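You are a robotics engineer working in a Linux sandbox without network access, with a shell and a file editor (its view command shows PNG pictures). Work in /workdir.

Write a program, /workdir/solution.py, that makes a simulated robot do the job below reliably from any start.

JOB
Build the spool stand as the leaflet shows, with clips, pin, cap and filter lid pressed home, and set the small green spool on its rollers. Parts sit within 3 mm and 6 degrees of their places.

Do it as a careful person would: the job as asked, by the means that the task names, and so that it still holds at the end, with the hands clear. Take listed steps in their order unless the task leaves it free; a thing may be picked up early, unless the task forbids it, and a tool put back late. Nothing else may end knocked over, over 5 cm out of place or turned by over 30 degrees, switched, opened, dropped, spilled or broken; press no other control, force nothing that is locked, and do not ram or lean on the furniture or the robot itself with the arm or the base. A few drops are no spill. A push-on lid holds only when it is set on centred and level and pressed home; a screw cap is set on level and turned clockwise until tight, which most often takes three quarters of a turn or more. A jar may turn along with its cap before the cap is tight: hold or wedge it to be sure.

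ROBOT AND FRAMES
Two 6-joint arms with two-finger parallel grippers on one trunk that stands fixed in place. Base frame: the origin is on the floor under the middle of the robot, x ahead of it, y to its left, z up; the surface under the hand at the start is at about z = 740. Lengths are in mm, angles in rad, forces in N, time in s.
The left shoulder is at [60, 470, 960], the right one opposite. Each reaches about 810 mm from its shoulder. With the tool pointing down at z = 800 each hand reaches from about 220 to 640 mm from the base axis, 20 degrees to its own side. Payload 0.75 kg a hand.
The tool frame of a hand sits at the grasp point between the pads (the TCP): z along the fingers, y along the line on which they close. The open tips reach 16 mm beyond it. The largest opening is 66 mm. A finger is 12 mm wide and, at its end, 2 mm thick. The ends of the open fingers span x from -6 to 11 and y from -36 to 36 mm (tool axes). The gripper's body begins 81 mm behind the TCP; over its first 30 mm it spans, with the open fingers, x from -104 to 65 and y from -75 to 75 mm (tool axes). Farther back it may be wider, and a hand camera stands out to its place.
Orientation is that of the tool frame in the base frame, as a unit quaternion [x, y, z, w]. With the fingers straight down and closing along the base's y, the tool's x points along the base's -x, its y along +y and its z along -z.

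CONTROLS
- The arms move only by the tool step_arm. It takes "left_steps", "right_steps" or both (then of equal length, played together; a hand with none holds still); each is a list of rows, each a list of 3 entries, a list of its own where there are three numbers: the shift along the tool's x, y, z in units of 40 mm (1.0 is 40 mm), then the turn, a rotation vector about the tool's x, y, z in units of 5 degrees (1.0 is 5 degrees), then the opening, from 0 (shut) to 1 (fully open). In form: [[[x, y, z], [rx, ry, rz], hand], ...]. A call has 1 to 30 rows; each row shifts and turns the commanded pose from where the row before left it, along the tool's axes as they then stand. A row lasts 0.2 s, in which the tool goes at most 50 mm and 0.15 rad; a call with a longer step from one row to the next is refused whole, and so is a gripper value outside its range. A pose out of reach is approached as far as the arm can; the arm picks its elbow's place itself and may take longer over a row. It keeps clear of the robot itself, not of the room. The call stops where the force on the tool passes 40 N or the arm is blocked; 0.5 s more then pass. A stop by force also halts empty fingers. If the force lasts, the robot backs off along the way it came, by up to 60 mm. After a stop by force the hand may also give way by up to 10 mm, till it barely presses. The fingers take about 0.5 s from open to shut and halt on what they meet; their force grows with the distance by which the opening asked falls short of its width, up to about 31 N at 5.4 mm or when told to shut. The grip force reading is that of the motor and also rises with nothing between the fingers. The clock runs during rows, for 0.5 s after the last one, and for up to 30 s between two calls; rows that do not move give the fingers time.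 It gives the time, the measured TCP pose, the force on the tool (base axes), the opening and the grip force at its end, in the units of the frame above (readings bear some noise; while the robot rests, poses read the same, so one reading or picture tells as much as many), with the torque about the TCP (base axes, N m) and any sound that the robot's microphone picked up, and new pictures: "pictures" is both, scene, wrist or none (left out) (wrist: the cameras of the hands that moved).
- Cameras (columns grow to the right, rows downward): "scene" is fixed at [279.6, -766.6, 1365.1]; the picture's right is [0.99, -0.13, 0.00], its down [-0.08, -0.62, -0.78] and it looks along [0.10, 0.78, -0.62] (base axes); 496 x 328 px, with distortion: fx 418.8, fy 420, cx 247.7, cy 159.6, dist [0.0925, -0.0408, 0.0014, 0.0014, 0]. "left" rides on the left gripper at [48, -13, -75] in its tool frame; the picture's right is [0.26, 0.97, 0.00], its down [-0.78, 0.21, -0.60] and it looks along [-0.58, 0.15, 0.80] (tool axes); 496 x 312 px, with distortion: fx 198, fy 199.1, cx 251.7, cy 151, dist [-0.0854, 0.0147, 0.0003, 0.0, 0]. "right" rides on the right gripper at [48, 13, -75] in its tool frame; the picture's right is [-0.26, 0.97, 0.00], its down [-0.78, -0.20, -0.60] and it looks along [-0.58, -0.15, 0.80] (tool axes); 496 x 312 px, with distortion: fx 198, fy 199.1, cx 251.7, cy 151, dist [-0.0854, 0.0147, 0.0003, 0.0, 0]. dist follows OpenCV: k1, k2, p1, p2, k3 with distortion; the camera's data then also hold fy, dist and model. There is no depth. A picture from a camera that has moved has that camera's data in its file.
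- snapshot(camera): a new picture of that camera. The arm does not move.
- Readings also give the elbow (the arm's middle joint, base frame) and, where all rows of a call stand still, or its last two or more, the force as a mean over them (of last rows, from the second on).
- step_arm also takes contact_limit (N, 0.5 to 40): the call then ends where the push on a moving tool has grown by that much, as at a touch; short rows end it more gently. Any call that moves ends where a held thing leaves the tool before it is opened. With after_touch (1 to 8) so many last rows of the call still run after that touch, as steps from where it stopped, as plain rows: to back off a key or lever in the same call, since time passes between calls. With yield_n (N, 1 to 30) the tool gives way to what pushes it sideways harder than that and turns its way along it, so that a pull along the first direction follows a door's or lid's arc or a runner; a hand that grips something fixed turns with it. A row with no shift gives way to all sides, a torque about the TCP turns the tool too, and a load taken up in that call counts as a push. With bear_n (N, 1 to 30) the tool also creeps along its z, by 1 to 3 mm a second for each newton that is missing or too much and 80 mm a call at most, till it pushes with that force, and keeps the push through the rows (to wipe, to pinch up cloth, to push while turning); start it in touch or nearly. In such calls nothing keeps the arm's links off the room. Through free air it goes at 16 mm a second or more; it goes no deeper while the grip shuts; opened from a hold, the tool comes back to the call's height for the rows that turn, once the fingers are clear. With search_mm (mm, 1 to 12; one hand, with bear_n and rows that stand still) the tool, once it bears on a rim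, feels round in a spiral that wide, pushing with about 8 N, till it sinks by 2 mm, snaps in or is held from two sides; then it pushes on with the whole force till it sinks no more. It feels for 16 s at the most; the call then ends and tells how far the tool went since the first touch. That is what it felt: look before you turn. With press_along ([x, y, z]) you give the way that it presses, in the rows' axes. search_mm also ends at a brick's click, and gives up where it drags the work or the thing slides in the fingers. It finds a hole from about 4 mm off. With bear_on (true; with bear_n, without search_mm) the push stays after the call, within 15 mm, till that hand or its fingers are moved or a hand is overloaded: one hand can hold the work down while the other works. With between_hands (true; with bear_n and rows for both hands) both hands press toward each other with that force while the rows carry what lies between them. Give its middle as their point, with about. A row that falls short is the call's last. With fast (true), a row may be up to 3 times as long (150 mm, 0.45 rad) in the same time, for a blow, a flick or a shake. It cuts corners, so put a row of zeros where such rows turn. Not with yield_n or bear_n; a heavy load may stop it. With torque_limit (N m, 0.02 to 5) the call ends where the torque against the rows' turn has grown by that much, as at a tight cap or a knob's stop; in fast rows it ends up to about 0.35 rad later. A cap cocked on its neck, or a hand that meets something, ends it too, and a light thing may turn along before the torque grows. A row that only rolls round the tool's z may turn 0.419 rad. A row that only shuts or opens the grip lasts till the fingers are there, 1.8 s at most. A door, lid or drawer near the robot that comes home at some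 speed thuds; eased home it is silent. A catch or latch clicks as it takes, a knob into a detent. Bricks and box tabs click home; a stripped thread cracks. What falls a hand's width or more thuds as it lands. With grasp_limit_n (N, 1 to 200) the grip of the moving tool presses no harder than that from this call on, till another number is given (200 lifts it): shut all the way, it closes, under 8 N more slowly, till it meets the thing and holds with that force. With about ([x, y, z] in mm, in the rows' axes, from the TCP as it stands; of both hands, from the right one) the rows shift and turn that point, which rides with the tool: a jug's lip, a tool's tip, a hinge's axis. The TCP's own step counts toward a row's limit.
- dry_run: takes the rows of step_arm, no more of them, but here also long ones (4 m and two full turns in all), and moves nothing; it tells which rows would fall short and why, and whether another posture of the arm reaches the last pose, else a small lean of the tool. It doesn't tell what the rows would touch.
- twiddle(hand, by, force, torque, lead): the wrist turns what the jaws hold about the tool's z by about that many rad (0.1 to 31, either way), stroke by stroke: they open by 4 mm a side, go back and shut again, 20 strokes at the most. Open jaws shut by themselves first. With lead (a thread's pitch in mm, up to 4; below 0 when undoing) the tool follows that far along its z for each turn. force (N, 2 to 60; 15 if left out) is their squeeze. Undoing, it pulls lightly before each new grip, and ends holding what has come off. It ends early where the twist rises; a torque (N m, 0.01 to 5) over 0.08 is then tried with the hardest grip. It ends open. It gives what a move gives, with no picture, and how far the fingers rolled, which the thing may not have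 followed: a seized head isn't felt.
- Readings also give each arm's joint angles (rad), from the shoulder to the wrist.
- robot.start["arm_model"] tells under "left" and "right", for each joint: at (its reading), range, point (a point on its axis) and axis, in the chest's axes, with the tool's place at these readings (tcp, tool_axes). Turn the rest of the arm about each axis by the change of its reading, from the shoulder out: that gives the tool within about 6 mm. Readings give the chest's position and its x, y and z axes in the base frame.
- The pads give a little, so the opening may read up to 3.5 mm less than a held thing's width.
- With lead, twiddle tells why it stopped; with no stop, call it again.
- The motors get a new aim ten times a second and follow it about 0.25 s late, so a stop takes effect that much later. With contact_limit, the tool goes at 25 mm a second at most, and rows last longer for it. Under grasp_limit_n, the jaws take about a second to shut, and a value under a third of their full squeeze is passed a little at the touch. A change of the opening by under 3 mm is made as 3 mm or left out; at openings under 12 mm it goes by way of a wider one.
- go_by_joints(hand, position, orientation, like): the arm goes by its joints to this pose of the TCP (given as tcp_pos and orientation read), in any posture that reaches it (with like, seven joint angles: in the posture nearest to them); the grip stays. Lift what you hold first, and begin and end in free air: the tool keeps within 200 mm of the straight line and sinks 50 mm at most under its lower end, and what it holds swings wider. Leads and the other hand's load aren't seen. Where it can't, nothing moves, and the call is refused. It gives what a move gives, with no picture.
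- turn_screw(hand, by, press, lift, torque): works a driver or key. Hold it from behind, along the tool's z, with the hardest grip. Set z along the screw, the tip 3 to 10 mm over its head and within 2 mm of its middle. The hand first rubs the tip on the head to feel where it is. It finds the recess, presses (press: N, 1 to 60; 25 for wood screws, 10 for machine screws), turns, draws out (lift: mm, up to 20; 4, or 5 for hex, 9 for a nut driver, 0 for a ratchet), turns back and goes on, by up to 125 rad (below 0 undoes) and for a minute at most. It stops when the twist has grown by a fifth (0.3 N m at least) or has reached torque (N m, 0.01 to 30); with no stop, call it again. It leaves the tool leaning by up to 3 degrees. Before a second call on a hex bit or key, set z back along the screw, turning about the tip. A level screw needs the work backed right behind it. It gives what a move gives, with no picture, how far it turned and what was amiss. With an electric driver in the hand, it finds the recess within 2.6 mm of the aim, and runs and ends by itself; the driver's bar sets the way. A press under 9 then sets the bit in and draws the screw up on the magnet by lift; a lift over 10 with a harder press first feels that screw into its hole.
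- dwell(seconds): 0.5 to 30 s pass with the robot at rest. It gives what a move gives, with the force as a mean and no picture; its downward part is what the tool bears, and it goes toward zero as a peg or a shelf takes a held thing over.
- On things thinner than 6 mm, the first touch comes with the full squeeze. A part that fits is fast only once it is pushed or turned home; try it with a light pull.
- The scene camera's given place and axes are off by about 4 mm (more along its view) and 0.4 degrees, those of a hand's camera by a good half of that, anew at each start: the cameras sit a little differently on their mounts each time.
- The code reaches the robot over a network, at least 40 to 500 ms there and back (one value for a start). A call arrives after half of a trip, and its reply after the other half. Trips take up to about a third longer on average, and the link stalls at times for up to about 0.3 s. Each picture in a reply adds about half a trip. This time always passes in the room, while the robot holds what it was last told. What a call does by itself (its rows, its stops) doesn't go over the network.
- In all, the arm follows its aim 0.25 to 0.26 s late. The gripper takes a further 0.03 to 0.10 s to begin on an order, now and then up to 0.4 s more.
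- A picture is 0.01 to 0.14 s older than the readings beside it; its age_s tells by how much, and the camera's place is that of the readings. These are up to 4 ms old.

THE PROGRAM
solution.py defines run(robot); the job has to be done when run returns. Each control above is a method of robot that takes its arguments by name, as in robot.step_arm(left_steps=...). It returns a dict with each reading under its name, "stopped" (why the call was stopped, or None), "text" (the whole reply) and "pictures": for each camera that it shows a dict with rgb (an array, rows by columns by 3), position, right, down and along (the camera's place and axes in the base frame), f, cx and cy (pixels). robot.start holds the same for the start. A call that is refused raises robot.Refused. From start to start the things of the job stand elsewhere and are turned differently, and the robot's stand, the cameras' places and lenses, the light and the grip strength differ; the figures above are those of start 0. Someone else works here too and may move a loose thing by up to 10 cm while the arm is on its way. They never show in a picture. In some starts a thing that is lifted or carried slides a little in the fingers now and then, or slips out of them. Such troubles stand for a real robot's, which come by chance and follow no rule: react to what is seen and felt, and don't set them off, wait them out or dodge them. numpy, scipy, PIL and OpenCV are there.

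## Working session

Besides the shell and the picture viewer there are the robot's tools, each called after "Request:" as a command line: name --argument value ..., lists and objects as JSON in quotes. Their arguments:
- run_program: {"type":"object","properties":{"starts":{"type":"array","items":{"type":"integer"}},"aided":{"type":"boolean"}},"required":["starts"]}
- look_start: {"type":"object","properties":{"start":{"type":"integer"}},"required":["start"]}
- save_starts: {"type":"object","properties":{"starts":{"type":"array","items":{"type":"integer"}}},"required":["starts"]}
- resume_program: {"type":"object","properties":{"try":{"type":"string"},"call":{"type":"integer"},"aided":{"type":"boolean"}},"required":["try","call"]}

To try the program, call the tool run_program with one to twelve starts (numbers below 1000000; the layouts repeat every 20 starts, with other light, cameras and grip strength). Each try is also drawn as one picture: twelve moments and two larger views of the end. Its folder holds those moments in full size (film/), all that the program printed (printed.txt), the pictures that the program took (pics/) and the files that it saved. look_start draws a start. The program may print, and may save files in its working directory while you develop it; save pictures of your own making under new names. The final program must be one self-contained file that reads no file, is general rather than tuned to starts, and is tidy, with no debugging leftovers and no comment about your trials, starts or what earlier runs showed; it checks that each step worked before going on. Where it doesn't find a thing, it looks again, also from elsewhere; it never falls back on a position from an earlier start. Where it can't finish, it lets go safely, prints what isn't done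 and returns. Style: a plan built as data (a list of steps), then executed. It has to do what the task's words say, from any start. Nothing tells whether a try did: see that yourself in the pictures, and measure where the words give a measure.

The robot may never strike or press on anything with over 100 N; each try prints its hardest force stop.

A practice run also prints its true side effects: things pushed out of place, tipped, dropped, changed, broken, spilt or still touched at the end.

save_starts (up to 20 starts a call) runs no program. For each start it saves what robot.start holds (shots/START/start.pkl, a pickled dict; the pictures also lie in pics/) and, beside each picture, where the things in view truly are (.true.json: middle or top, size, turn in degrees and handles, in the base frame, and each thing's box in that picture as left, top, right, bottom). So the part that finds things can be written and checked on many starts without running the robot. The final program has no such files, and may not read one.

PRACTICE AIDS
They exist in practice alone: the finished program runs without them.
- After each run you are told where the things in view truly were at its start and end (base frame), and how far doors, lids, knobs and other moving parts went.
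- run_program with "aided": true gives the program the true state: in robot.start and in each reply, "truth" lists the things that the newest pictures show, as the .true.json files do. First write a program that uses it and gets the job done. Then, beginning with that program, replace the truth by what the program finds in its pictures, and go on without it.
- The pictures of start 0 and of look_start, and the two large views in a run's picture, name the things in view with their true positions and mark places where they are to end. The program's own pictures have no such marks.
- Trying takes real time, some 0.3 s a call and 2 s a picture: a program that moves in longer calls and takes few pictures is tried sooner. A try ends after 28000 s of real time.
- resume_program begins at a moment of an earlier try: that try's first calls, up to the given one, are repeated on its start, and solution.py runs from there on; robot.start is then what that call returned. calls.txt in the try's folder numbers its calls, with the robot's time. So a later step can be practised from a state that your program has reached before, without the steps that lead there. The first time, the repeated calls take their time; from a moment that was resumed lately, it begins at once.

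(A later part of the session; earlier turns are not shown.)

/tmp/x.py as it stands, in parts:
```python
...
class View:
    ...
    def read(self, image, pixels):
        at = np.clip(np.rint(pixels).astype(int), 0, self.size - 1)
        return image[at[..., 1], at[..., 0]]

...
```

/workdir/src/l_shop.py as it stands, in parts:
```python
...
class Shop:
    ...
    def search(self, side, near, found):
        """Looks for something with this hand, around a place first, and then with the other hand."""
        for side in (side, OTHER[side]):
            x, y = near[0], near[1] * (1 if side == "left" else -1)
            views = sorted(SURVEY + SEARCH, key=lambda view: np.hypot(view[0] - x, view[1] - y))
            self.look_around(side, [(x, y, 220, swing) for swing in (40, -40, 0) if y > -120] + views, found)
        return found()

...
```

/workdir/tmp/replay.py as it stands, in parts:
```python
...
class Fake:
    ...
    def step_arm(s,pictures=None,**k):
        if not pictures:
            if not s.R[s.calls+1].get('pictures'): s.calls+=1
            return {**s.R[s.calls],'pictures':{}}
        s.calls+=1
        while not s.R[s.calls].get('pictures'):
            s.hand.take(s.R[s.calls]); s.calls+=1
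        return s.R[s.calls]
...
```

View /workdir/tmp/mont.png

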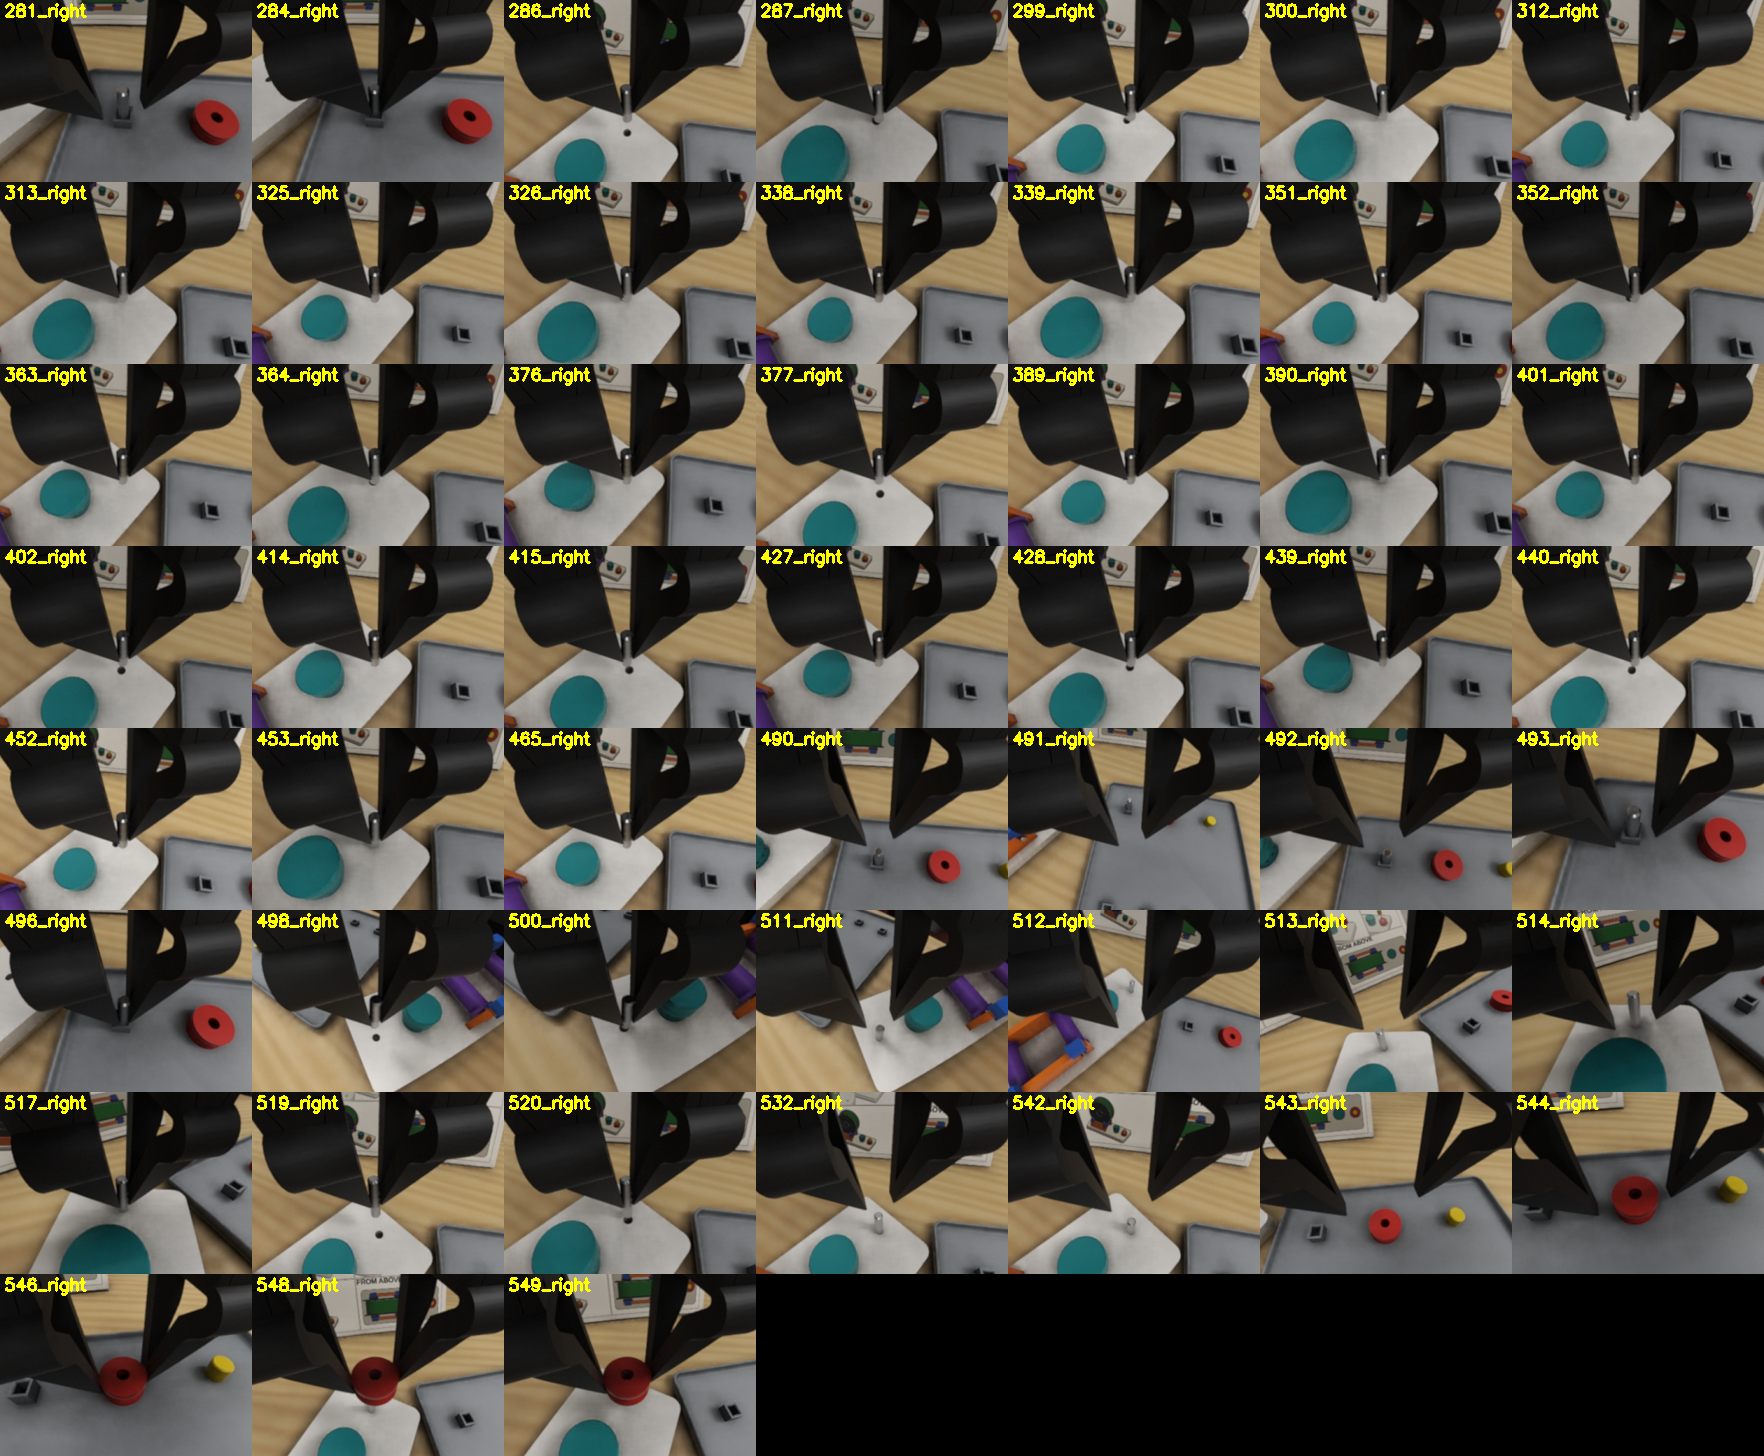

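```bash
cd /workdir && for d in runs/06[6-9]_* runs/07[1-4]_*; do [ -f $d/log.pkl ] || continue; python3 - $d <<'E'
import sys,re
d=sys.argv[1]
P=open(d+'/printed.txt').read().split('\n')
blocks=[];cur=None
for l in P:
    if ' == ' in l: cur=[l];blocks.append(cur)
    elif cur is not None and l.strip(): cur.append(l)
k=0
for b in blocks:
    if 'clip over' not in b[0]: continue
    k+=1
    out=[]
    for l in b[1:]:
        w=l.split()
        if len(w)<2: continue
        m=re.search(r'\[(.*?) \|',l)
        if w[1] in('try','press','slack','ease'):
            out.append(w[1][0]+m.group(1).split()[2]+('!' if 'snap' in l else ''))
        elif w[1]=='aim': out.append('|')
        elif 'attempt' in l: out.append('ATT')
    s=' '.join(out)
    if s.count('|')>1 or 's' in s or 'e' in s: print(d[5:].replace('start',''),k,b[0].split()[0],b[0].split()[-1],s)
E
done; grep -h "== clip" runs/06[6-9]_*/printed.txt runs/07[1-4]_*/printed.txt | wc -l
```

```text
066_484 3 163 0/0 | t12.6 e19.4 | t11.6 e18.3 | t7.7 t4.3 p2.6 p2.0 p0.9!
066_486 2 131 10/10* | t8.0 t5.2 p4.9 p4.1 p3.6 p2.0 s2.1 p0.8 p-0.5!
066_488 2 153 10/10 | t10.5 t4.1 p3.5 p3.7 p3.6 p2.9 s-0.3
066_491 2 120 15/15* | t8.8 t2.2 p2.0 p1.2 p1.1 p0.7 s0.8
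068_508 2 139 10/10* | t9.7 t4.7 p2.1 p2.0 p1.9 p1.9 s4.6 p0.7 p0.4 p-0.5!
068_508 4 178 0/0 | t10.8 t9.8 s5.4 p3.1 p2.9 p2.9 p2.6 e7.1 | t6.1 t3.7 p1.4 p1.1 p0.1!
068_509 1 114 0/0 | t5.9 t3.1 p3.0 p2.7 p2.6 p2.4 s2.0 p0.7 p-0.4!
068_510 1 131 5/5 | p4.8 p4.4 p4.6 p4.4 s9.3 t2.8 p2.3 p2.1 p1.1!
068_510 2 157 0/0 | t9.7 t9.7 s10.5 t1.5 p1.0 p-0.1!
068_510 4 199 0/0 | t9.2 t3.1 p2.6 p2.5 p2.4 p2.3 s2.3 p1.1 p0.1!
068_511 1 107 35/35 | t6.6 t4.1 p3.8 p3.7 p3.3 p3.0 s4.0 p2.4 p1.1!
068_512 1 107 0/0 | t9.7 t3.1 p2.7 p2.5 p2.5 p2.5 s3.4 p1.2 p-0.0!
068_513 1 111 0/0 | t3.9 p3.3 p3.2 p3.0 p2.8 s3.3 p1.2 p0.1!
068_517 2 129 0/0 | t11.5 e15.5 | t8.2 t4.1 p1.4 p0.5!
068_518 1 110 10/10* | t8.3 t4.7 p4.2 p4.1 p3.9 p3.8 s4.7 p4.2 p4.0 p3.9 p3.8 e9.6 | t6.9 t3.7 p2.0 p0.9!
069_520 2 126 5/5* | t7.7 t6.2 t6.1 s11.0 t6.0 t6.1 e13.4 | t6.3 t5.6 t5.7 s5.8 t5.7 t5.6 e9.5 | t8.5 t4.7 p4.4 p2.0 p1.6 p0.9!
069_521 4 154 0/0 | t11.8 e17.7 | t10.9 t3.7 p3.8 p3.3 p3.1 p3.0 s4.3 p1.8 p0.5!
069_522 2 117 0/0 | t10.4 t3.3 p3.0 p3.1 p2.9 p2.7 s3.1 p1.1 p0.7 p0.2!
069_523 4 160 0/0 | t7.9 t7.0 t3.9 p3.8 p3.4 p2.7 p2.6 s3.0 p2.8 p2.6 p2.6 p2.2 e6.9 | t7.4 t2.2 p1.5 p0.3!
069_526 1 103 10/10* | t6.0 t3.2 p2.5 p2.4 p2.1 p1.9 s0.7
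069_528 4 231 0/0 | t11.1 e16.4 | t7.1 t2.4 p1.9 p0.5!
071_541 1 127 30/30 | t9.7 t3.4 p2.6 p2.5 p2.5 p2.4 s2.1 p2.0 p2.0 p2.0 p2.0 e9.8 | t6.5 t1.7 p0.6 p-0.3!
071_541 3 183 0/0 | t3.4 p3.0 p2.7 p2.6 p2.4 s1.9 p1.2 p-0.1!
071_545 1 103 15/15 | t11.2 e17.3 | t8.1 t3.7 p2.7 p1.3!
071_545 2 126 10/10* | t5.3 p3.0 p1.9 p1.4 p1.3 s2.4 p-0.3 p-0.6 p-1.3!
071_546 3 152 0/0 | t5.7 t4.1 p3.1 p2.9 p2.8 p2.4 s3.3 p2.9 p2.7 p2.6 p2.7 e8.6 | t6.0 t3.2 p1.3 p0.2!
071_551 1 112 35/35 | t10.6 t10.3 e18.5 | t10.6 t9.2 s9.6 t6.5 t3.7 p1.3 p0.9 p-1.4!
071_554 2 120 15/15* | t11.4 e15.4 | t8.0 t5.7 t5.2 p5.2 p4.9 p4.8 p4.3 s4.7 p4.3 p4.1 p3.9 p3.8 e8.8 | t10.5 t10.3 e14.5 | t5.1 p3.9 p3.7 p3.8 p3.6 s4.3 p4.0 p3.9 p3.8 p3.6 e11.0 | t5.7 t2.1 p0.7!
071_559 1 108 30/30 | t10.1 t5.1 p3.1 p3.0 p3.0 p2.9 s3.2 p0.9 p-0.0!
074_547 2 131 0/0 | t4.4 p3.7 p3.8 p3.3 p3.3 s4.5 p4.4 p4.0 p3.6 p3.3 e8.7 | t7.0 t2.4 p1.9 p0.7!
074_555 2 124 10/10* | t11.4 e20.2 | t6.2 t2.9 p2.3 p1.1 p1.1 p0.7!
074_558 1 122 10/10* | t7.7 t3.6 p3.4 p3.4 p3.2 p2.9 s3.4 p3.1 p2.9 p2.8 p2.7 e7.7 | t6.1 t2.9 p1.0 p0.0!
074_558 4 194 0/0 | t10.5 t3.6 p3.1 p3.0 p2.9 p2.6 s2.9 p1.5 p0.2!
074_565 1 146 15/15 | t10.1 t3.4 p3.3 p3.0 p2.7 p2.8 s2.7 p2.6 p2.6 p2.4 p2.4 e6.9 | t6.9 t2.2 p1.4 p0.3!
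074_566 1 140 15/15* | t5.6 t4.3 p4.2 p4.0 p3.8 p3.2 s3.6 p1.7 p0.4!
074_566 2 163 10/10* | t8.5 t4.5 p4.3 p4.2 p4.1 p3.9 s4.3 p1.8 p0.6!
222
```

```bash
cd /workdir && cat runs/075_start580/pics/237_right.json; echo; cat runs/075_start580/pics/225_right.json; echo; sed -n 195,245p runs/075_start580/calls.txt | tr '\n' ';'; cat dev/e20.py | head -40; cat tmp/ed.py
```

```text
{"position": [267.3, 14.6, 922.1], "right": [0.6292, 0.7763, 0.0402], "down": [0.4993, -0.4432, 0.7445], "along": [0.5957, -0.4484, -0.6664], "f": 198.0, "cx": 251.7, "cy": 151.0, "fy": 199.1, "dist": [-0.0854, 0.0147, 0.0003, 0.0, 0], "model": "radial", "age_s": 0.035}
{"position": [267.1, 16.4, 898.4], "right": [0.6282, 0.7767, 0.0473], "down": [0.4962, -0.4466, 0.7445], "along": [0.5993, -0.4442, -0.6659], "f": 198.0, "cx": 251.7, "cy": 151.0, "fy": 199.1, "dist": [-0.0854, 0.0147, 0.0003, 0.0, 0], "model": "radial", "age_s": 0.034}
195 478.3 s step_arm;196 480.1 s step_arm;197 485.2 s step_arm;198 487.1 s step_arm;199 488.4 s step_arm;200 489.7 s step_arm;201 491.5 s step_arm;202 493.0 s step_arm;203 494.8 s step_arm;204 497.5 s step_arm;205 499.9 s step_arm;206 501.2 s step_arm;207 502.6 s step_arm;208 504.1 s step_arm;209 505.5 s step_arm;210 506.8 s step_arm;211 508.7 s step_arm;212 510.6 s step_arm;213 512.1 s step_arm;214 514.1 s step_arm;215 518.9 s step_arm;216 521.1 s step_arm;217 522.6 s step_arm;218 523.9 s step_arm;219 525.3 s step_arm;220 526.7 s step_arm;221 528.5 s step_arm;222 530.5 s step_arm;223 532.0 s step_arm;224 533.9 s step_arm;225 538.0 s step_arm;226 540.2 s step_arm;227 541.5 s step_arm;228 543.0 s step_arm;229 544.6 s step_arm;230 545.9 s step_arm;231 547.2 s step_arm;232 548.5 s step_arm;233 549.9 s step_arm;234 551.8 s step_arm;235 553.7 s step_arm;236 555.2 s step_arm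;237 557.1 s step_arm;238 562.7 s step_arm;239 565.0 s step_arm;240 566.6 s step_arm;241 567.9 s step_arm;242 569.2 s step_arm;243 570.6 s step_arm;244 572.5 s step_arm;245 574.5 s step_arm;
PLAN[:] = [s for s in PLAN if s.part in (CHEEK, ROLLER, SPOOL)]
_finish = finish
def finish(shop):
    step = PLAN[-1]
    rng = np.random.default_rng(0)
    def true():
        h = shop.hands['left']; h.snapshot()
        T = {t['name']: t for t in h.reply['truth']}
        b, s = T.get('spool stand base'), T.get('small green spool')
        if b and s:
            a = np.radians(b['yaw']); p = np.array(s['centre']) - b['centre']
            log('TRUE y %.1f z %.0f yaw %.0f' % (-p[0] * np.sin(a) + p[1] * np.cos(a), s['centre'][2], (s['yaw'] - b['yaw'] + 90) % 180 - 90))
    for k in range(3):
        body = shop.sight.of_kind('spool')[0]
        shop.seats.pop(body, None)
        f = Fitting(shop, step, 9)
        try:
            f.run([body])
        except Trouble as t:
            log('trouble', t)
        true()
        def est(h):
            saved = shop.belief.save()
            shop.belief.doubt(body, ON_ROLLERS)
            ok = shop.sight.track(h, body)
            log('EST', h.side, ok, fmt(gap(f.seat, body.value))); shot(shop, h, 'est', True)
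            shop.belief.restore(saved)
        L = shop.hands['left']
        if shop.watch(L): est(shop.hands['right'])
        shop.use('left')
        T = shift(*(L.pose[:3, :3] @ (110, 0, 0))[:2]) @ L.pose
        if within_reach('left', T):
            shop.travel(L, T, T[2, 3], look=True)
            if shop.sight.track(L, shop.base, NUDGED): est(L)
    _finish(shop)
def _p(f): return f if '/' in f else '/workdir/src/'+f+'.py'
def sub(f,a,b,n=1):
    f=_p(f);s=open(f).read();assert s.count(a)>=1,(f,a);open(f,'w').write(s.replace(a,b,n))
def between(f,a,b,new):
    f=_p(f);s=open(f).read();i=s.index(a);j=s.index(b,i+1) if b else len(s);open(f,'w').write(s[:i]+new+s[j:])
```

```bash
cd /workdir && cp solution.py old/final_075.py && cat > solution.py <<'E'
import numpy as np
from scipy.spatial.transform import Rotation
def show(r):
    print(r['right_tcp_pos'], r['right_contact_force'], r['right_opening'], [(t['name'], t['centre'], t['yaw']) for t in r.get('truth', []) if t['name'] in ('side cheek', 'axle clip', 'spool roller') and t['centre'][2] > 765], r['text'].partition('heard')[2][:40])
def run(robot):
    r = robot.start
    print(r['right_tcp_pos'], r['right_contact_force'], r['right_orientation'])
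    for k in range(9):
        R = Rotation.from_quat(r['right_orientation']).as_matrix()
        r = robot.step_arm(right_steps=[[list(R.T @ (0, 0, (k > 0) * 4 / 40)), [0, 0, 0], 0]], pictures='wrist')
        show(r)
    print('.' + '\n' * 2500)
E
```

```text
(no output)
```

Request:
resume_program --try "075_start580" --call 194 --aided true

```text
start 580: the program ran to its end; ended at 489 s after 9 calls; force stops 0; side effects: stand clip2 is still touched; picture: runs/076_start580/film.png
truly, at the start (base frame, mm): spool stand base middle [432.0, 56.0, 750.0], turned 91.0 degrees; side cheek middle [369.0, 394.0, 770.0], turned -84.0 degrees; spool roller middle [399.0, 308.0, 758.0], turned -84.0 degrees; side cheek middle [429.0, 400.0, 770.0], turned -84.0 degrees; spool roller middle [405.0, 253.0, 758.0], turned -84.0 degrees; filter pot middle [434.0, -185.0, 761.0], turned -75.0 degrees; filter wad middle [452.0, -253.0, 759.0], turned -75.0 degrees; guide pulley middle [524.0, -234.0, 751.0], turned -75.0 degrees; small green spool middle [519.0, 357.0, 814.0], turned -84.0 degrees; axle clip middle [360.0, -199.0, 756.0], turned -75.0 degrees; axle clip middle [374.0, -252.0, 756.0], turned -75.0 degrees; axle clip middle [388.0, -305.0, 756.0], turned -75.0 degrees; axle clip middle [402.0, -358.0, 756.0], turned -75.0 degrees; filter lid middle [471.0, -325.0, 752.0], turned -75.0 degrees; pulley pin middle [507.0, -166.0, 764.0], turned -75.0 degrees; pin cap middle [543.0, -306.0, 751.0], turned -75.0 degrees
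truly, at the end (base frame, mm): spool stand base middle [406.0, -28.0, 750.0], turned -24.0 degrees; side cheek middle [348.0, -42.0, 774.0], turned -24.0 degrees; spool roller middle [328.0, 5.0, 781.0], turned -23.0 degrees; side cheek middle [376.0, 22.0, 772.0], turned 156.0 degrees; spool roller middle [397.0, -25.0, 781.0], turned 157.0 degrees; filter pot middle [434.0, -186.0, 761.0], turned -75.0 degrees; filter wad middle [452.0, -254.0, 759.0], turned -75.0 degrees; guide pulley middle [524.0, -235.0, 751.0], turned -75.0 degrees; small green spool middle [519.0, 357.0, 814.0], turned -84.0 degrees; axle clip middle [341.0, 37.0, 798.0], turned -25.0 degrees; axle clip middle [383.0, -59.0, 799.0], turned 154.0 degrees; axle clip middle [312.0, -27.0, 806.0], turned 155.0 degrees; axle clip middle [411.0, 7.0, 798.0], turned -24.0 degrees; filter lid middle [471.0, -327.0, 752.0], turned -75.0 degrees; pulley pin middle [507.0, -168.0, 764.0], turned -75.0 degrees; pin cap middle [543.0, -308.0, 751.0], turned -75.0 degrees
```

```bash
cd /workdir && head -12 runs/076_start580/printed.txt; ls runs/076_start580/pics | tail -12; python3 - <<'E'
import glob,cv2,numpy as np
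fs=sorted(glob.glob('/workdir/runs/076_start580/pics/*right.png'))[-9:]
ims=[cv2.resize(cv2.imread(f)[::-1,::-1][110:290,110:310],None,fx=2.5,fy=2.5,interpolation=cv2.INTER_CUBIC) for f in fs]
cv2.imwrite('/workdir/tmp/mont.png',np.vstack([np.hstack(ims[i:i+3]) for i in (0,3,6)]))
E
```

```text
[319.5, -22.1, 820.8] [-2.2, -2.0, 9.1] [0.21, 0.972, -0.024, 0.1]
[319.6, -22.2, 820.8] [-1.5, -0.9, 10.0] 12.8 [('side cheek', [351.0, -35.0, 772.0], -26.0), ('spool roller', [332.0, 12.0, 780.0], -26.0), ('side cheek', [380.0, 26.0, 772.0], 154.0), ('spool roller', [400.0, -21.0, 780.0], 155.0), ('axle clip', [346.0, 42.0, 798.0], -26.0), ('axle clip', [386.0, -51.0, 798.0], 152.0), ('axle clip', [316.0, -17.0, 803.0], 154.0), ('axle clip', [414.0, 9.0, 798.0], -26.0)] 
[319.2, -23.0, 820.7] [-2.5, -3.2, 5.9] 12.8 [('side cheek', [351.0, -36.0, 772.0], -26.0), ('spool roller', [331.0, 11.0, 780.0], -26.0), ('side cheek', [380.0, 26.0, 772.0], 154.0), ('spool roller', [400.0, -21.0, 780.0], 155.0), ('axle clip', [346.0, 42.0, 798.0], -26.0), ('axle clip', [385.0, -52.0, 798.0], 152.0), ('axle clip', [315.0, -19.0, 803.0], 154.0), ('axle clip', [414.0, 9.0, 798.0], -26.0)] 
[318.4, -24.1, 820.9] [-3.4, -5.8, 2.9] 12.8 [('side cheek', [351.0, -36.0, 772.0], -26.0), ('spool roller', [331.0, 11.0, 780.0], -26.0), ('side cheek', [380.0, 26.0, 772.0], 154.0), ('spool roller', [400.0, -21.0, 780.0], 155.0), ('axle clip', [346.0, 42.0, 798.0], -26.0), ('axle clip', [384.0, -53.0, 798.0], 152.0), ('axle clip', [315.0, -20.0, 803.0], 154.0), ('axle clip', [414.0, 9.0, 798.0], -26.0)] 
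[318.4, -24.9, 821.1] [-3.1, -3.3, -0.4] 12.8 [('side cheek', [350.0, -36.0, 772.0], -26.0), ('spool roller', [331.0, 11.0, 780.0], -26.0), ('side cheek', [380.0, 26.0, 772.0], 154.0), ('spool roller', [399.0, -22.0, 780.0], 155.0), ('axle clip', [346.0, 42.0, 798.0], -26.0), ('axle clip', [384.0, -54.0, 798.0], 152.0), ('axle clip', [314.0, -20.0, 803.0], 154.0), ('axle clip', [414.0, 9.0, 798.0], -26.0)] 
[318.0, -25.4, 821.3] [0.2, -0.1, -3.1] 12.8 [('side cheek', [350.0, -37.0, 772.0], -26.0), ('spool roller', [331.0, 10.0, 780.0], -26.0), ('side cheek', [380.0, 26.0, 772.0], 154.0), ('spool roller', [399.0, -22.0, 780.0], 155.0), ('axle clip', [346.0, 42.0, 798.0], -26.0), ('axle clip', [384.0, -55.0, 798.0], 152.0), ('axle clip', [314.0, -21.0, 803.0], 154.0), ('axle clip', [414.0, 9.0, 798.0], -26.0)] 
[317.4, -27.6, 822.0] [-1.3, -2.5, -5.0] 12.8 [('side cheek', [350.0, -39.0, 773.0], -25.0), ('spool roller', [329.0, 8.0, 780.0], -25.0), ('side cheek', [378.0, 24.0, 772.0], 155.0), ('spool roller', [398.0, -23.0, 780.0], 156.0), ('axle clip', [344.0, 41.0, 798.0], -26.0), ('axle clip', [383.0, -56.0, 799.0], 153.0), ('axle clip', [313.0, -23.0, 804.0], 154.0), ('axle clip', [413.0, 8.0, 798.0], -25.0)] 
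[317.0, -28.3, 822.2] [1.4, 3.0, -5.8] 12.8 [('side cheek', [349.0, -39.0, 773.0], -25.0), ('spool roller', [329.0, 8.0, 781.0], -25.0), ('side cheek', [378.0, 24.0, 772.0], 155.0), ('spool roller', [398.0, -24.0, 780.0], 156.0), ('axle clip', [344.0, 40.0, 798.0], -25.0), ('axle clip', [383.0, -57.0, 799.0], 153.0), ('axle clip', [313.0, -24.0, 804.0], 154.0), ('axle clip', [413.0, 8.0, 798.0], -25.0)] 
[316.5, -29.8, 823.0] [1.7, 3.1, -7.8] 12.8 [('side cheek', [349.0, -40.0, 773.0], -24.0), ('spool roller', [328.0, 6.0, 781.0], -24.0), ('side cheek', [377.0, 23.0, 772.0], 156.0), ('spool roller', [398.0, -24.0, 781.0], 156.0), ('axle clip', [343.0, 39.0, 798.0], -25.0), ('axle clip', [383.0, -58.0, 799.0], 153.0), ('axle clip', [312.0, -26.0, 805.0], 155.0), ('axle clip', [412.0, 7.0, 798.0], -24.0)] 
[316.2, -31.2, 824.2] [0.6, 2.4, -11.2] 12.8 [('side cheek', [348.0, -42.0, 774.0], -24.0), ('spool roller', [328.0, 5.0, 781.0], -23.0), ('side cheek', [376.0, 22.0, 772.0], 156.0), ('spool roller', [397.0, -25.0, 781.0], 157.0), ('axle clip', [341.0, 37.0, 798.0], -25.0), ('axle clip', [383.0, -59.0, 799.0], 154.0), ('axle clip', [312.0, -27.0, 806.0], 155.0), ('axle clip', [411.0, 7.0, 798.0], -24.0)] 
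.

240_right.json
240_right.png
241_right.json
241_right.png
242_right.json
242_right.png
243_right.json
243_right.png
244_right.json
244_right.png
245_right.json
245_right.png
```

View /workdir/tmp/mont.png

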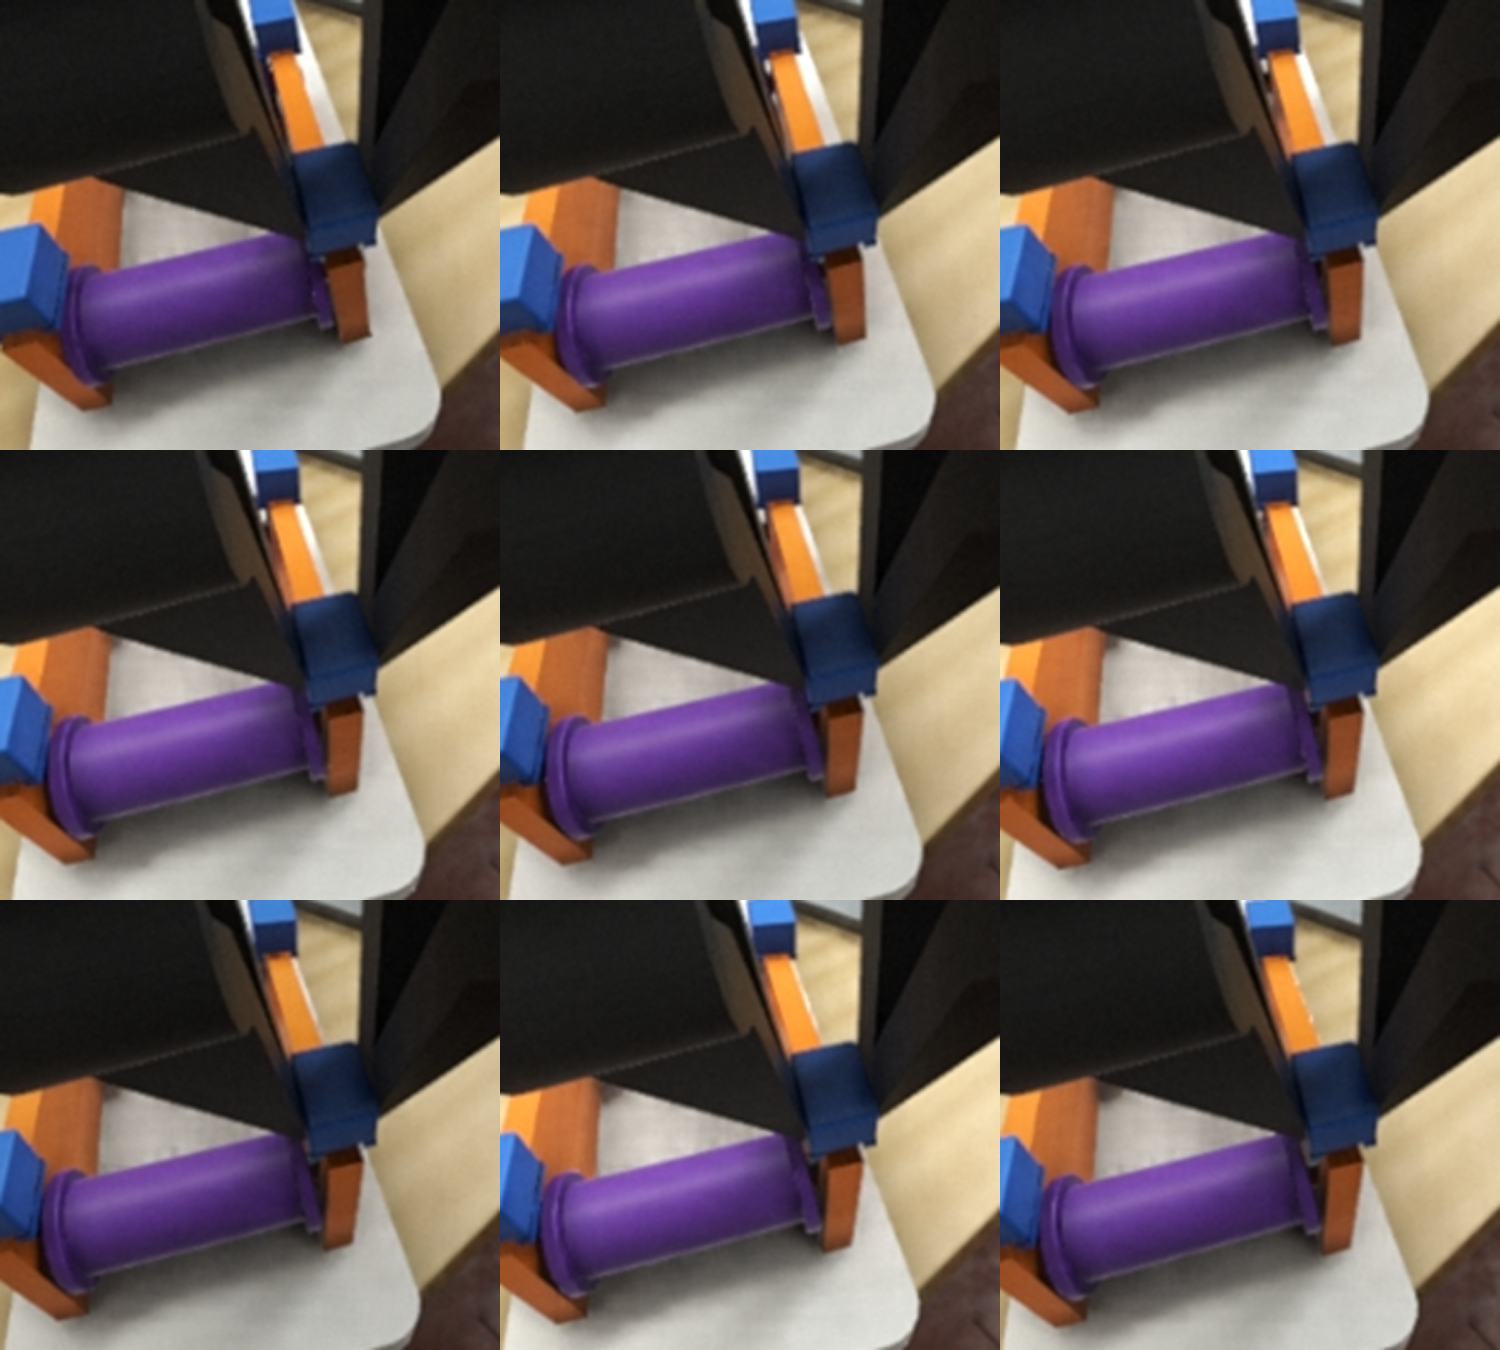

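```bash
cd /workdir && sed -i 's|(k > 0) \* 4 / 40|(k > 0) * -4 / 40|; s|range(9)|range(8)|' solution.py && sed -i "s|t\['centre'\]\[2\] > 765|t['centre'][2] > 765 and t['centre'][1] < -10|" solution.py
```

```text
(no output)
```

Request:
resume_program --try "075_start580" --call 194 --aided true

```text
start 580: the program ran to its end; ended at 488 s after 8 calls; force stops 0; side effects: stand clip2 is still touched; picture: runs/077_start580/film.png
truly, at the start (base frame, mm): spool stand base middle [432.0, 56.0, 750.0], turned 91.0 degrees; side cheek middle [369.0, 394.0, 770.0], turned -84.0 degrees; spool roller middle [399.0, 308.0, 758.0], turned -84.0 degrees; side cheek middle [429.0, 400.0, 770.0], turned -84.0 degrees; spool roller middle [405.0, 253.0, 758.0], turned -84.0 degrees; filter pot middle [434.0, -185.0, 761.0], turned -75.0 degrees; filter wad middle [452.0, -253.0, 759.0], turned -75.0 degrees; guide pulley middle [524.0, -234.0, 751.0], turned -75.0 degrees; small green spool middle [519.0, 357.0, 814.0], turned -84.0 degrees; axle clip middle [360.0, -199.0, 756.0], turned -75.0 degrees; axle clip middle [374.0, -252.0, 756.0], turned -75.0 degrees; axle clip middle [388.0, -305.0, 756.0], turned -75.0 degrees; axle clip middle [402.0, -358.0, 756.0], turned -75.0 degrees; filter lid middle [471.0, -325.0, 752.0], turned -75.0 degrees; pulley pin middle [507.0, -166.0, 764.0], turned -75.0 degrees; pin cap middle [543.0, -306.0, 751.0], turned -75.0 degrees
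truly, at the end (base frame, mm): spool stand base middle [408.0, -25.0, 750.0], turned -26.0 degrees; side cheek middle [352.0, -34.0, 772.0], turned -26.0 degrees; spool roller middle [333.0, 14.0, 781.0], turned -26.0 degrees; side cheek middle [381.0, 27.0, 772.0], turned 154.0 degrees; spool roller middle [401.0, -19.0, 780.0], turned 154.0 degrees; filter pot middle [434.0, -186.0, 761.0], turned -75.0 degrees; filter wad middle [452.0, -254.0, 759.0], turned -75.0 degrees; guide pulley middle [524.0, -235.0, 751.0], turned -75.0 degrees; small green spool middle [519.0, 357.0, 814.0], turned -84.0 degrees; axle clip middle [347.0, 44.0, 798.0], turned -26.0 degrees; axle clip middle [387.0, -48.0, 798.0], turned 152.0 degrees; axle clip middle [317.0, -15.0, 801.0], turned 154.0 degrees; axle clip middle [415.0, 11.0, 798.0], turned -26.0 degrees; filter lid middle [471.0, -327.0, 752.0], turned -75.0 degrees; pulley pin middle [507.0, -168.0, 764.0], turned -75.0 degrees; pin cap middle [543.0, -308.0, 751.0], turned -75.0 degrees
```

```bash
cd /workdir && head -12 runs/077_start580/printed.txt
```

```text
[319.5, -22.1, 820.8] [-2.2, -2.0, 9.1] [0.21, 0.972, -0.024, 0.1]
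[319.6, -22.2, 820.8] [-1.5, -0.9, 10.0] 12.8 [('side cheek', [351.0, -35.0, 772.0], -26.0), ('spool roller', [400.0, -21.0, 780.0], 155.0), ('axle clip', [386.0, -51.0, 798.0], 152.0), ('axle clip', [316.0, -17.0, 803.0], 154.0)] 
[319.7, -22.1, 820.7] [-3.0, -4.4, 13.1] 12.8 [('side cheek', [351.0, -35.0, 772.0], -26.0), ('spool roller', [400.0, -21.0, 780.0], 155.0), ('axle clip', [386.0, -51.0, 798.0], 152.0), ('axle clip', [316.0, -17.0, 803.0], 154.0)] 
[320.1, -21.4, 820.6] [-3.8, -7.1, 17.7] 12.8 [('side cheek', [351.0, -35.0, 772.0], -26.0), ('spool roller', [400.0, -21.0, 780.0], 155.0), ('axle clip', [386.0, -50.0, 798.0], 152.0), ('axle clip', [316.0, -17.0, 803.0], 154.0)] 
[320.4, -20.6, 820.3] [-5.0, -8.1, 22.5] 12.8 [('side cheek', [351.0, -34.0, 772.0], -26.0), ('spool roller', [400.0, -20.0, 780.0], 155.0), ('axle clip', [386.0, -49.0, 798.0], 152.0), ('axle clip', [316.0, -16.0, 803.0], 154.0)] 
[320.8, -20.1, 820.1] [-4.5, -6.1, 24.2] 12.8 [('side cheek', [352.0, -34.0, 772.0], -26.0), ('spool roller', [400.0, -20.0, 780.0], 155.0), ('axle clip', [387.0, -49.0, 798.0], 152.0), ('axle clip', [317.0, -15.0, 803.0], 154.0)] 
[321.0, -19.9, 819.7] [-4.4, -6.2, 28.2] 12.9 [('side cheek', [352.0, -34.0, 772.0], -26.0), ('spool roller', [401.0, -20.0, 780.0], 155.0), ('axle clip', [387.0, -49.0, 798.0], 152.0), ('axle clip', [317.0, -15.0, 802.0], 154.0)] 
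[321.3, -19.7, 819.2] [-6.3, -9.3, 30.7] 12.9 [('side cheek', [352.0, -34.0, 772.0], -26.0), ('spool roller', [401.0, -19.0, 780.0], 155.0), ('axle clip', [387.0, -48.0, 798.0], 152.0), ('axle clip', [317.0, -15.0, 802.0], 154.0)] 
[321.7, -19.2, 818.5] [-6.6, -9.6, 34.4] 12.8 [('side cheek', [352.0, -34.0, 772.0], -26.0), ('spool roller', [401.0, -19.0, 780.0], 154.0), ('axle clip', [387.0, -48.0, 798.0], 152.0), ('axle clip', [317.0, -15.0, 801.0], 154.0)] 
.
```

```bash
cd /workdir && cat > solution.py <<'E'
import numpy as np
def show(r):
    print(r['right_tcp_pos'], r['right_contact_force'], r['right_opening'], [(t['name'], t['centre'], t['yaw'], t.get('size')) for t in r.get('truth', []) if t['name'] in ('pulley pin', 'spool stand base')])
def run(robot):
    print(robot.start['text'])
    r = robot.step_arm(right_steps=[[[0, 0, 0], [0, 0, 0], 0]] * 6, pictures='both')
    show(r)
    print('.' + '\n' * 2500)
E
python3 tmp/srch.py lid | cut -c1-190 | tail -30
```

```text
069_516 242 11s 1.0 0.4 1.1 | the right tool went since the first touch: [0.8, 0.2, -3.0] / heard: snap / stopped in row 2 (right hand): it  | left!
069_520 252 14s 1.3 0.8 0.1 | the right tool went since the first touch: [0.1, -0.6, -5.2] / heard: snap / stopped in row 2 (right hand): it | left!
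069_521 266 9s 1.5 1.3 0.9 | the right tool went since the first touch: [1.0, 1.8, -4.6] / stopped in row 2 (right hand): it sank and bears | p0.4 p-0.8! left!
069_523 241 12s 0.1 0.4 -1.2 | the right tool went since the first touch: [-1.7, -1.0, -6.9] / heard: snap / stopped in row 2 (right hand): i | left!
069_524 226 17s 1.3 1.5 5.2 | the right tool went since the first touch: [0.3, 0.9, -0.2] | seat
069_526 237 17s -0.4 1.6 0.1 | the right tool went since the first touch: [-1.3, 0.3, -4.8] | p-0.1 p-1.4! left!
069_527 234 8s -0.5 -0.7 -0.0 | the right tool went since the first touch: [-2.1, -1.9, -6.0] / heard: snap / stopped in row 2 (right hand): i | left!
069_528 304 3s 1.1 0.9 -1.6 | the right tool went since the first touch: [-0.5, 0.1, -1.1] / heard: snap / stopped in row 2 (right hand): it | left!
069_529 268 18s -1.3 0.9 0.8 | the right tool went since the first touch: [-1.9, 0.4, -0.2] | p-0.2! left!
071_541 271 17s 1.9 3.3 3.6 | the right tool went since the first touch: [1.6, 2.5, -0.1] | seat
071_541 280 6s 3.1 3.3 -1.2 | the right tool went since the first touch: [0.8, 2.0, -4.9] / stopped in row 2 (right hand): it sank and bears | p-0.8 p-1.7 left!
071_545 237 17s 0.2 0.4 5.9 | the right tool went since the first touch: [-1.2, -1.2, -0.6] | seat
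071_545 249 17s 0.2 0.4 5.1 | the right tool went since the first touch: [-0.6, -1.2, -0.3] | seat
071_545 260 10s 0.9 1.8 0.6 | the right tool went since the first touch: [0.9, 1.7, -5.0] / stopped in row 2 (right hand): it sank and bears | p0.6 p-0.5! left!
071_551 235 10s 2.0 1.7 0.5 | the right tool went since the first touch: [0.6, 1.8, -5.6] / stopped in row 2 (right hand): it sank and bears | p0.7 p-1.1! left!
071_554 262 16s 1.6 0.9 -0.4 | the right tool went since the first touch: [0.3, -1.0, -4.9] / heard: snap / stopped in row 2 (right hand): it | left!
071_559 241 17s 2.2 1.4 3.6 | the right tool went since the first touch: [0.8, 1.0, -0.5] | seat
071_559 251 17s 1.7 3.5 4.0 | the right tool went since the first touch: [-0.3, -0.2, -0.6] | seat
071_559 263 5s 2.4 3.9 -0.4 | the right tool went since the first touch: [-0.2, 0.9, -5.3] / stopped in row 2 (right hand): it sank and bear | p0.0 p-0.3 left tamp p1.9 p0.7! left!
072_546 269 17s 3.0 3.0 5.9 | the right tool went since the first touch: [-0.5, -1.2, 0.1] | seat
072_546 278 3s 0.1 1.1 -0.2 | the right tool went since the first touch: [-0.2, -0.4, -0.8] / heard: snap / stopped in row 2 (right hand): i | left!
074_542 228 7s -0.0 -0.5 -0.2 | the right tool went since the first touch: [-0.4, -1.7, -3.7] / heard: snap / stopped in row 2 (right hand): i | left!
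074_543 225 5s 2.1 1.5 0.1 | the right tool went since the first touch: [0.9, 0.3, -5.1] / heard: snap / stopped in row 2 (right hand): it  | left!
074_544 245 3s 1.2 2.1 0.1 | the right tool went since the first touch: [-0.2, 0.1, -4.3] / heard: snap / stopped in row 2 (right hand): it | left!
074_555 228 7s 1.6 1.2 -1.5 | the right tool went since the first touch: [0.4, 0.5, -1.6] / heard: snap / stopped in row 2 (right hand): it  | left!
074_556 234 9s 1.0 0.1 -0.4 | the right tool went since the first touch: [0.3, -0.5, -5.5] / heard: snap / stopped in row 2 (right hand): it | left!
074_560 246 12s -0.4 -0.3 -0.9 | the right tool went since the first touch: [-1.7, -1.4, -5.8] / heard: snap / stopped in row 2 (right hand): i | left!
074_565 274 9s 0.8 0.3 -0.5 | the right tool went since the first touch: [-0.3, -1.3, -5.9] / heard: snap / stopped in row 2 (right hand): i | left!
074_566 268 11s -0.2 -0.1 -0.2 | the right tool went since the first touch: [-1.6, -1.2, -5.3] / heard: snap / stopped in row 2 (right hand): i | left!
074_571 230 7s 0.5 -0.5 0.1 | the right tool went since the first touch: [-0.2, -1.6, -5.2] / stopped in row 2 (right hand): it sank and bea | p-0.2 p-1.1! left!
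```

Request:
resume_program --try "075_start590" --call 234 --aided true

```text
start 590: the program ran to its end; ended at 516 s after 1 calls; force stops 0; side effects: stand pin is still touched; picture: runs/078_start590/film.png
truly, at the start (base frame, mm): spool stand base middle [416.0, 19.0, 750.0], turned 26.0 degrees; side cheek middle [348.0, 370.0, 770.0], turned -95.0 degrees; spool roller middle [359.0, 280.0, 758.0], turned -95.0 degrees; side cheek middle [407.0, 364.0, 770.0], turned -95.0 degrees; spool roller middle [354.0, 225.0, 758.0], turned -95.0 degrees; filter pot middle [394.0, -228.0, 761.0], turned -77.0 degrees; filter wad middle [410.0, -296.0, 759.0], turned -77.0 degrees; guide pulley middle [483.0, -279.0, 751.0], turned -77.0 degrees; small green spool middle [487.0, 303.0, 814.0], turned -95.0 degrees; axle clip middle [320.0, -240.0, 756.0], turned -77.0 degrees; axle clip middle [333.0, -294.0, 756.0], turned -77.0 degrees; axle clip middle [345.0, -347.0, 756.0], turned -77.0 degrees; axle clip middle [358.0, -401.0, 756.0], turned -77.0 degrees; filter lid middle [428.0, -369.0, 752.0], turned -77.0 degrees; pulley pin middle [467.0, -211.0, 764.0], turned -77.0 degrees; pin cap middle [501.0, -352.0, 751.0], turned -77.0 degrees
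truly, at the end (base frame, mm): spool stand base middle [391.0, -18.0, 750.0], turned -23.0 degrees; side cheek middle [334.0, -30.0, 772.0], turned -23.0 degrees; spool roller middle [313.0, 16.0, 780.0], turned -24.0 degrees; side cheek middle [361.0, 32.0, 772.0], turned 157.0 degrees; spool roller middle [383.0, -15.0, 780.0], turned 157.0 degrees; filter pot middle [438.0, -38.0, 763.0], turned -60.0 degrees; filter wad middle [438.0, -39.0, 771.0], turned -41.0 degrees; guide pulley middle [481.0, -280.0, 751.0], turned -77.0 degrees; small green spool middle [487.0, 303.0, 814.0], turned -95.0 degrees; axle clip middle [396.0, 17.0, 798.0], turned -24.0 degrees; axle clip middle [327.0, 47.0, 798.0], turned -23.0 degrees; axle clip middle [369.0, -45.0, 798.0], turned 156.0 degrees; axle clip middle [300.0, -15.0, 798.0], turned -24.0 degrees; filter lid middle [438.0, -38.0, 782.0], turned -42.0 degrees; pulley pin middle [483.0, -53.0, 777.0], turned 172.0 degrees; pin cap middle [498.0, -353.0, 751.0], turned -77.0 degrees
```

```bash
cd /workdir && grep -v '^$' runs/078_start590/printed.txt | grep -v ^left | cut -c1-400; ls runs/078_start590/pics | tail -6; python3 - <<'E'
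import glob,cv2,numpy as np
fs=['/workdir/runs/075_start590/pics/%d_right.png'%k for k in (266,267)]+sorted(glob.glob('/workdir/runs/078_start590/pics/*right.png'))[-1:]+['/workdir/runs/075_start590/pics/280_right.png']
ims=[cv2.resize(cv2.imread(f)[::-1,::-1][130:250,200:300],None,fx=4,fy=4,interpolation=cv2.INTER_CUBIC) for f in fs]
cv2.imwrite('/workdir/tmp/mont.png',np.hstack(ims))
E
```

```text
time_s: 514.0
right_tcp_pos: [485.4, -61.5, 785.4]
right_orientation: [0.698, 0.716, -0.003, -0.015]
right_contact_force: [-18.6, -17.9, 11.4]
right_mean force: [1.03, 1.2, 6.7]
right_torque: [0.07, 0.0, 0.08]
right_opening: 7.0
right_finger_force: 32.5
right_joint angles: [0.756, 1.121, 0.0, 0.625, 0.031, 1.405, 2.293]
right_elbow: [276.0, -267.1, 1037.0]
right joints allow a turn about the tool's z of: [0.698, -5.236]
the right tool went since the first touch: [-1.5, 1.1, -4.2]
chest position: [-0.4, -0.2, 960.1]
chest axes: [[1.0, 0.0, 0.0003], [0.0, 1.0, 0.0001], [-0.0003, -0.0001, 1.0]]
[485.5, -61.4, 785.3] [-17.7, -16.4, 9.4] 7.0 [('spool stand base', [391.0, -18.0, 750.0], -23.0, [245.0, 100.0, 20.0]), ('pulley pin', [483.0, -53.0, 777.0], 172.0, [8.0, 8.0, 40.0])]
.
276_right.json
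276_right.png
276_scene.json
276_scene.png
```

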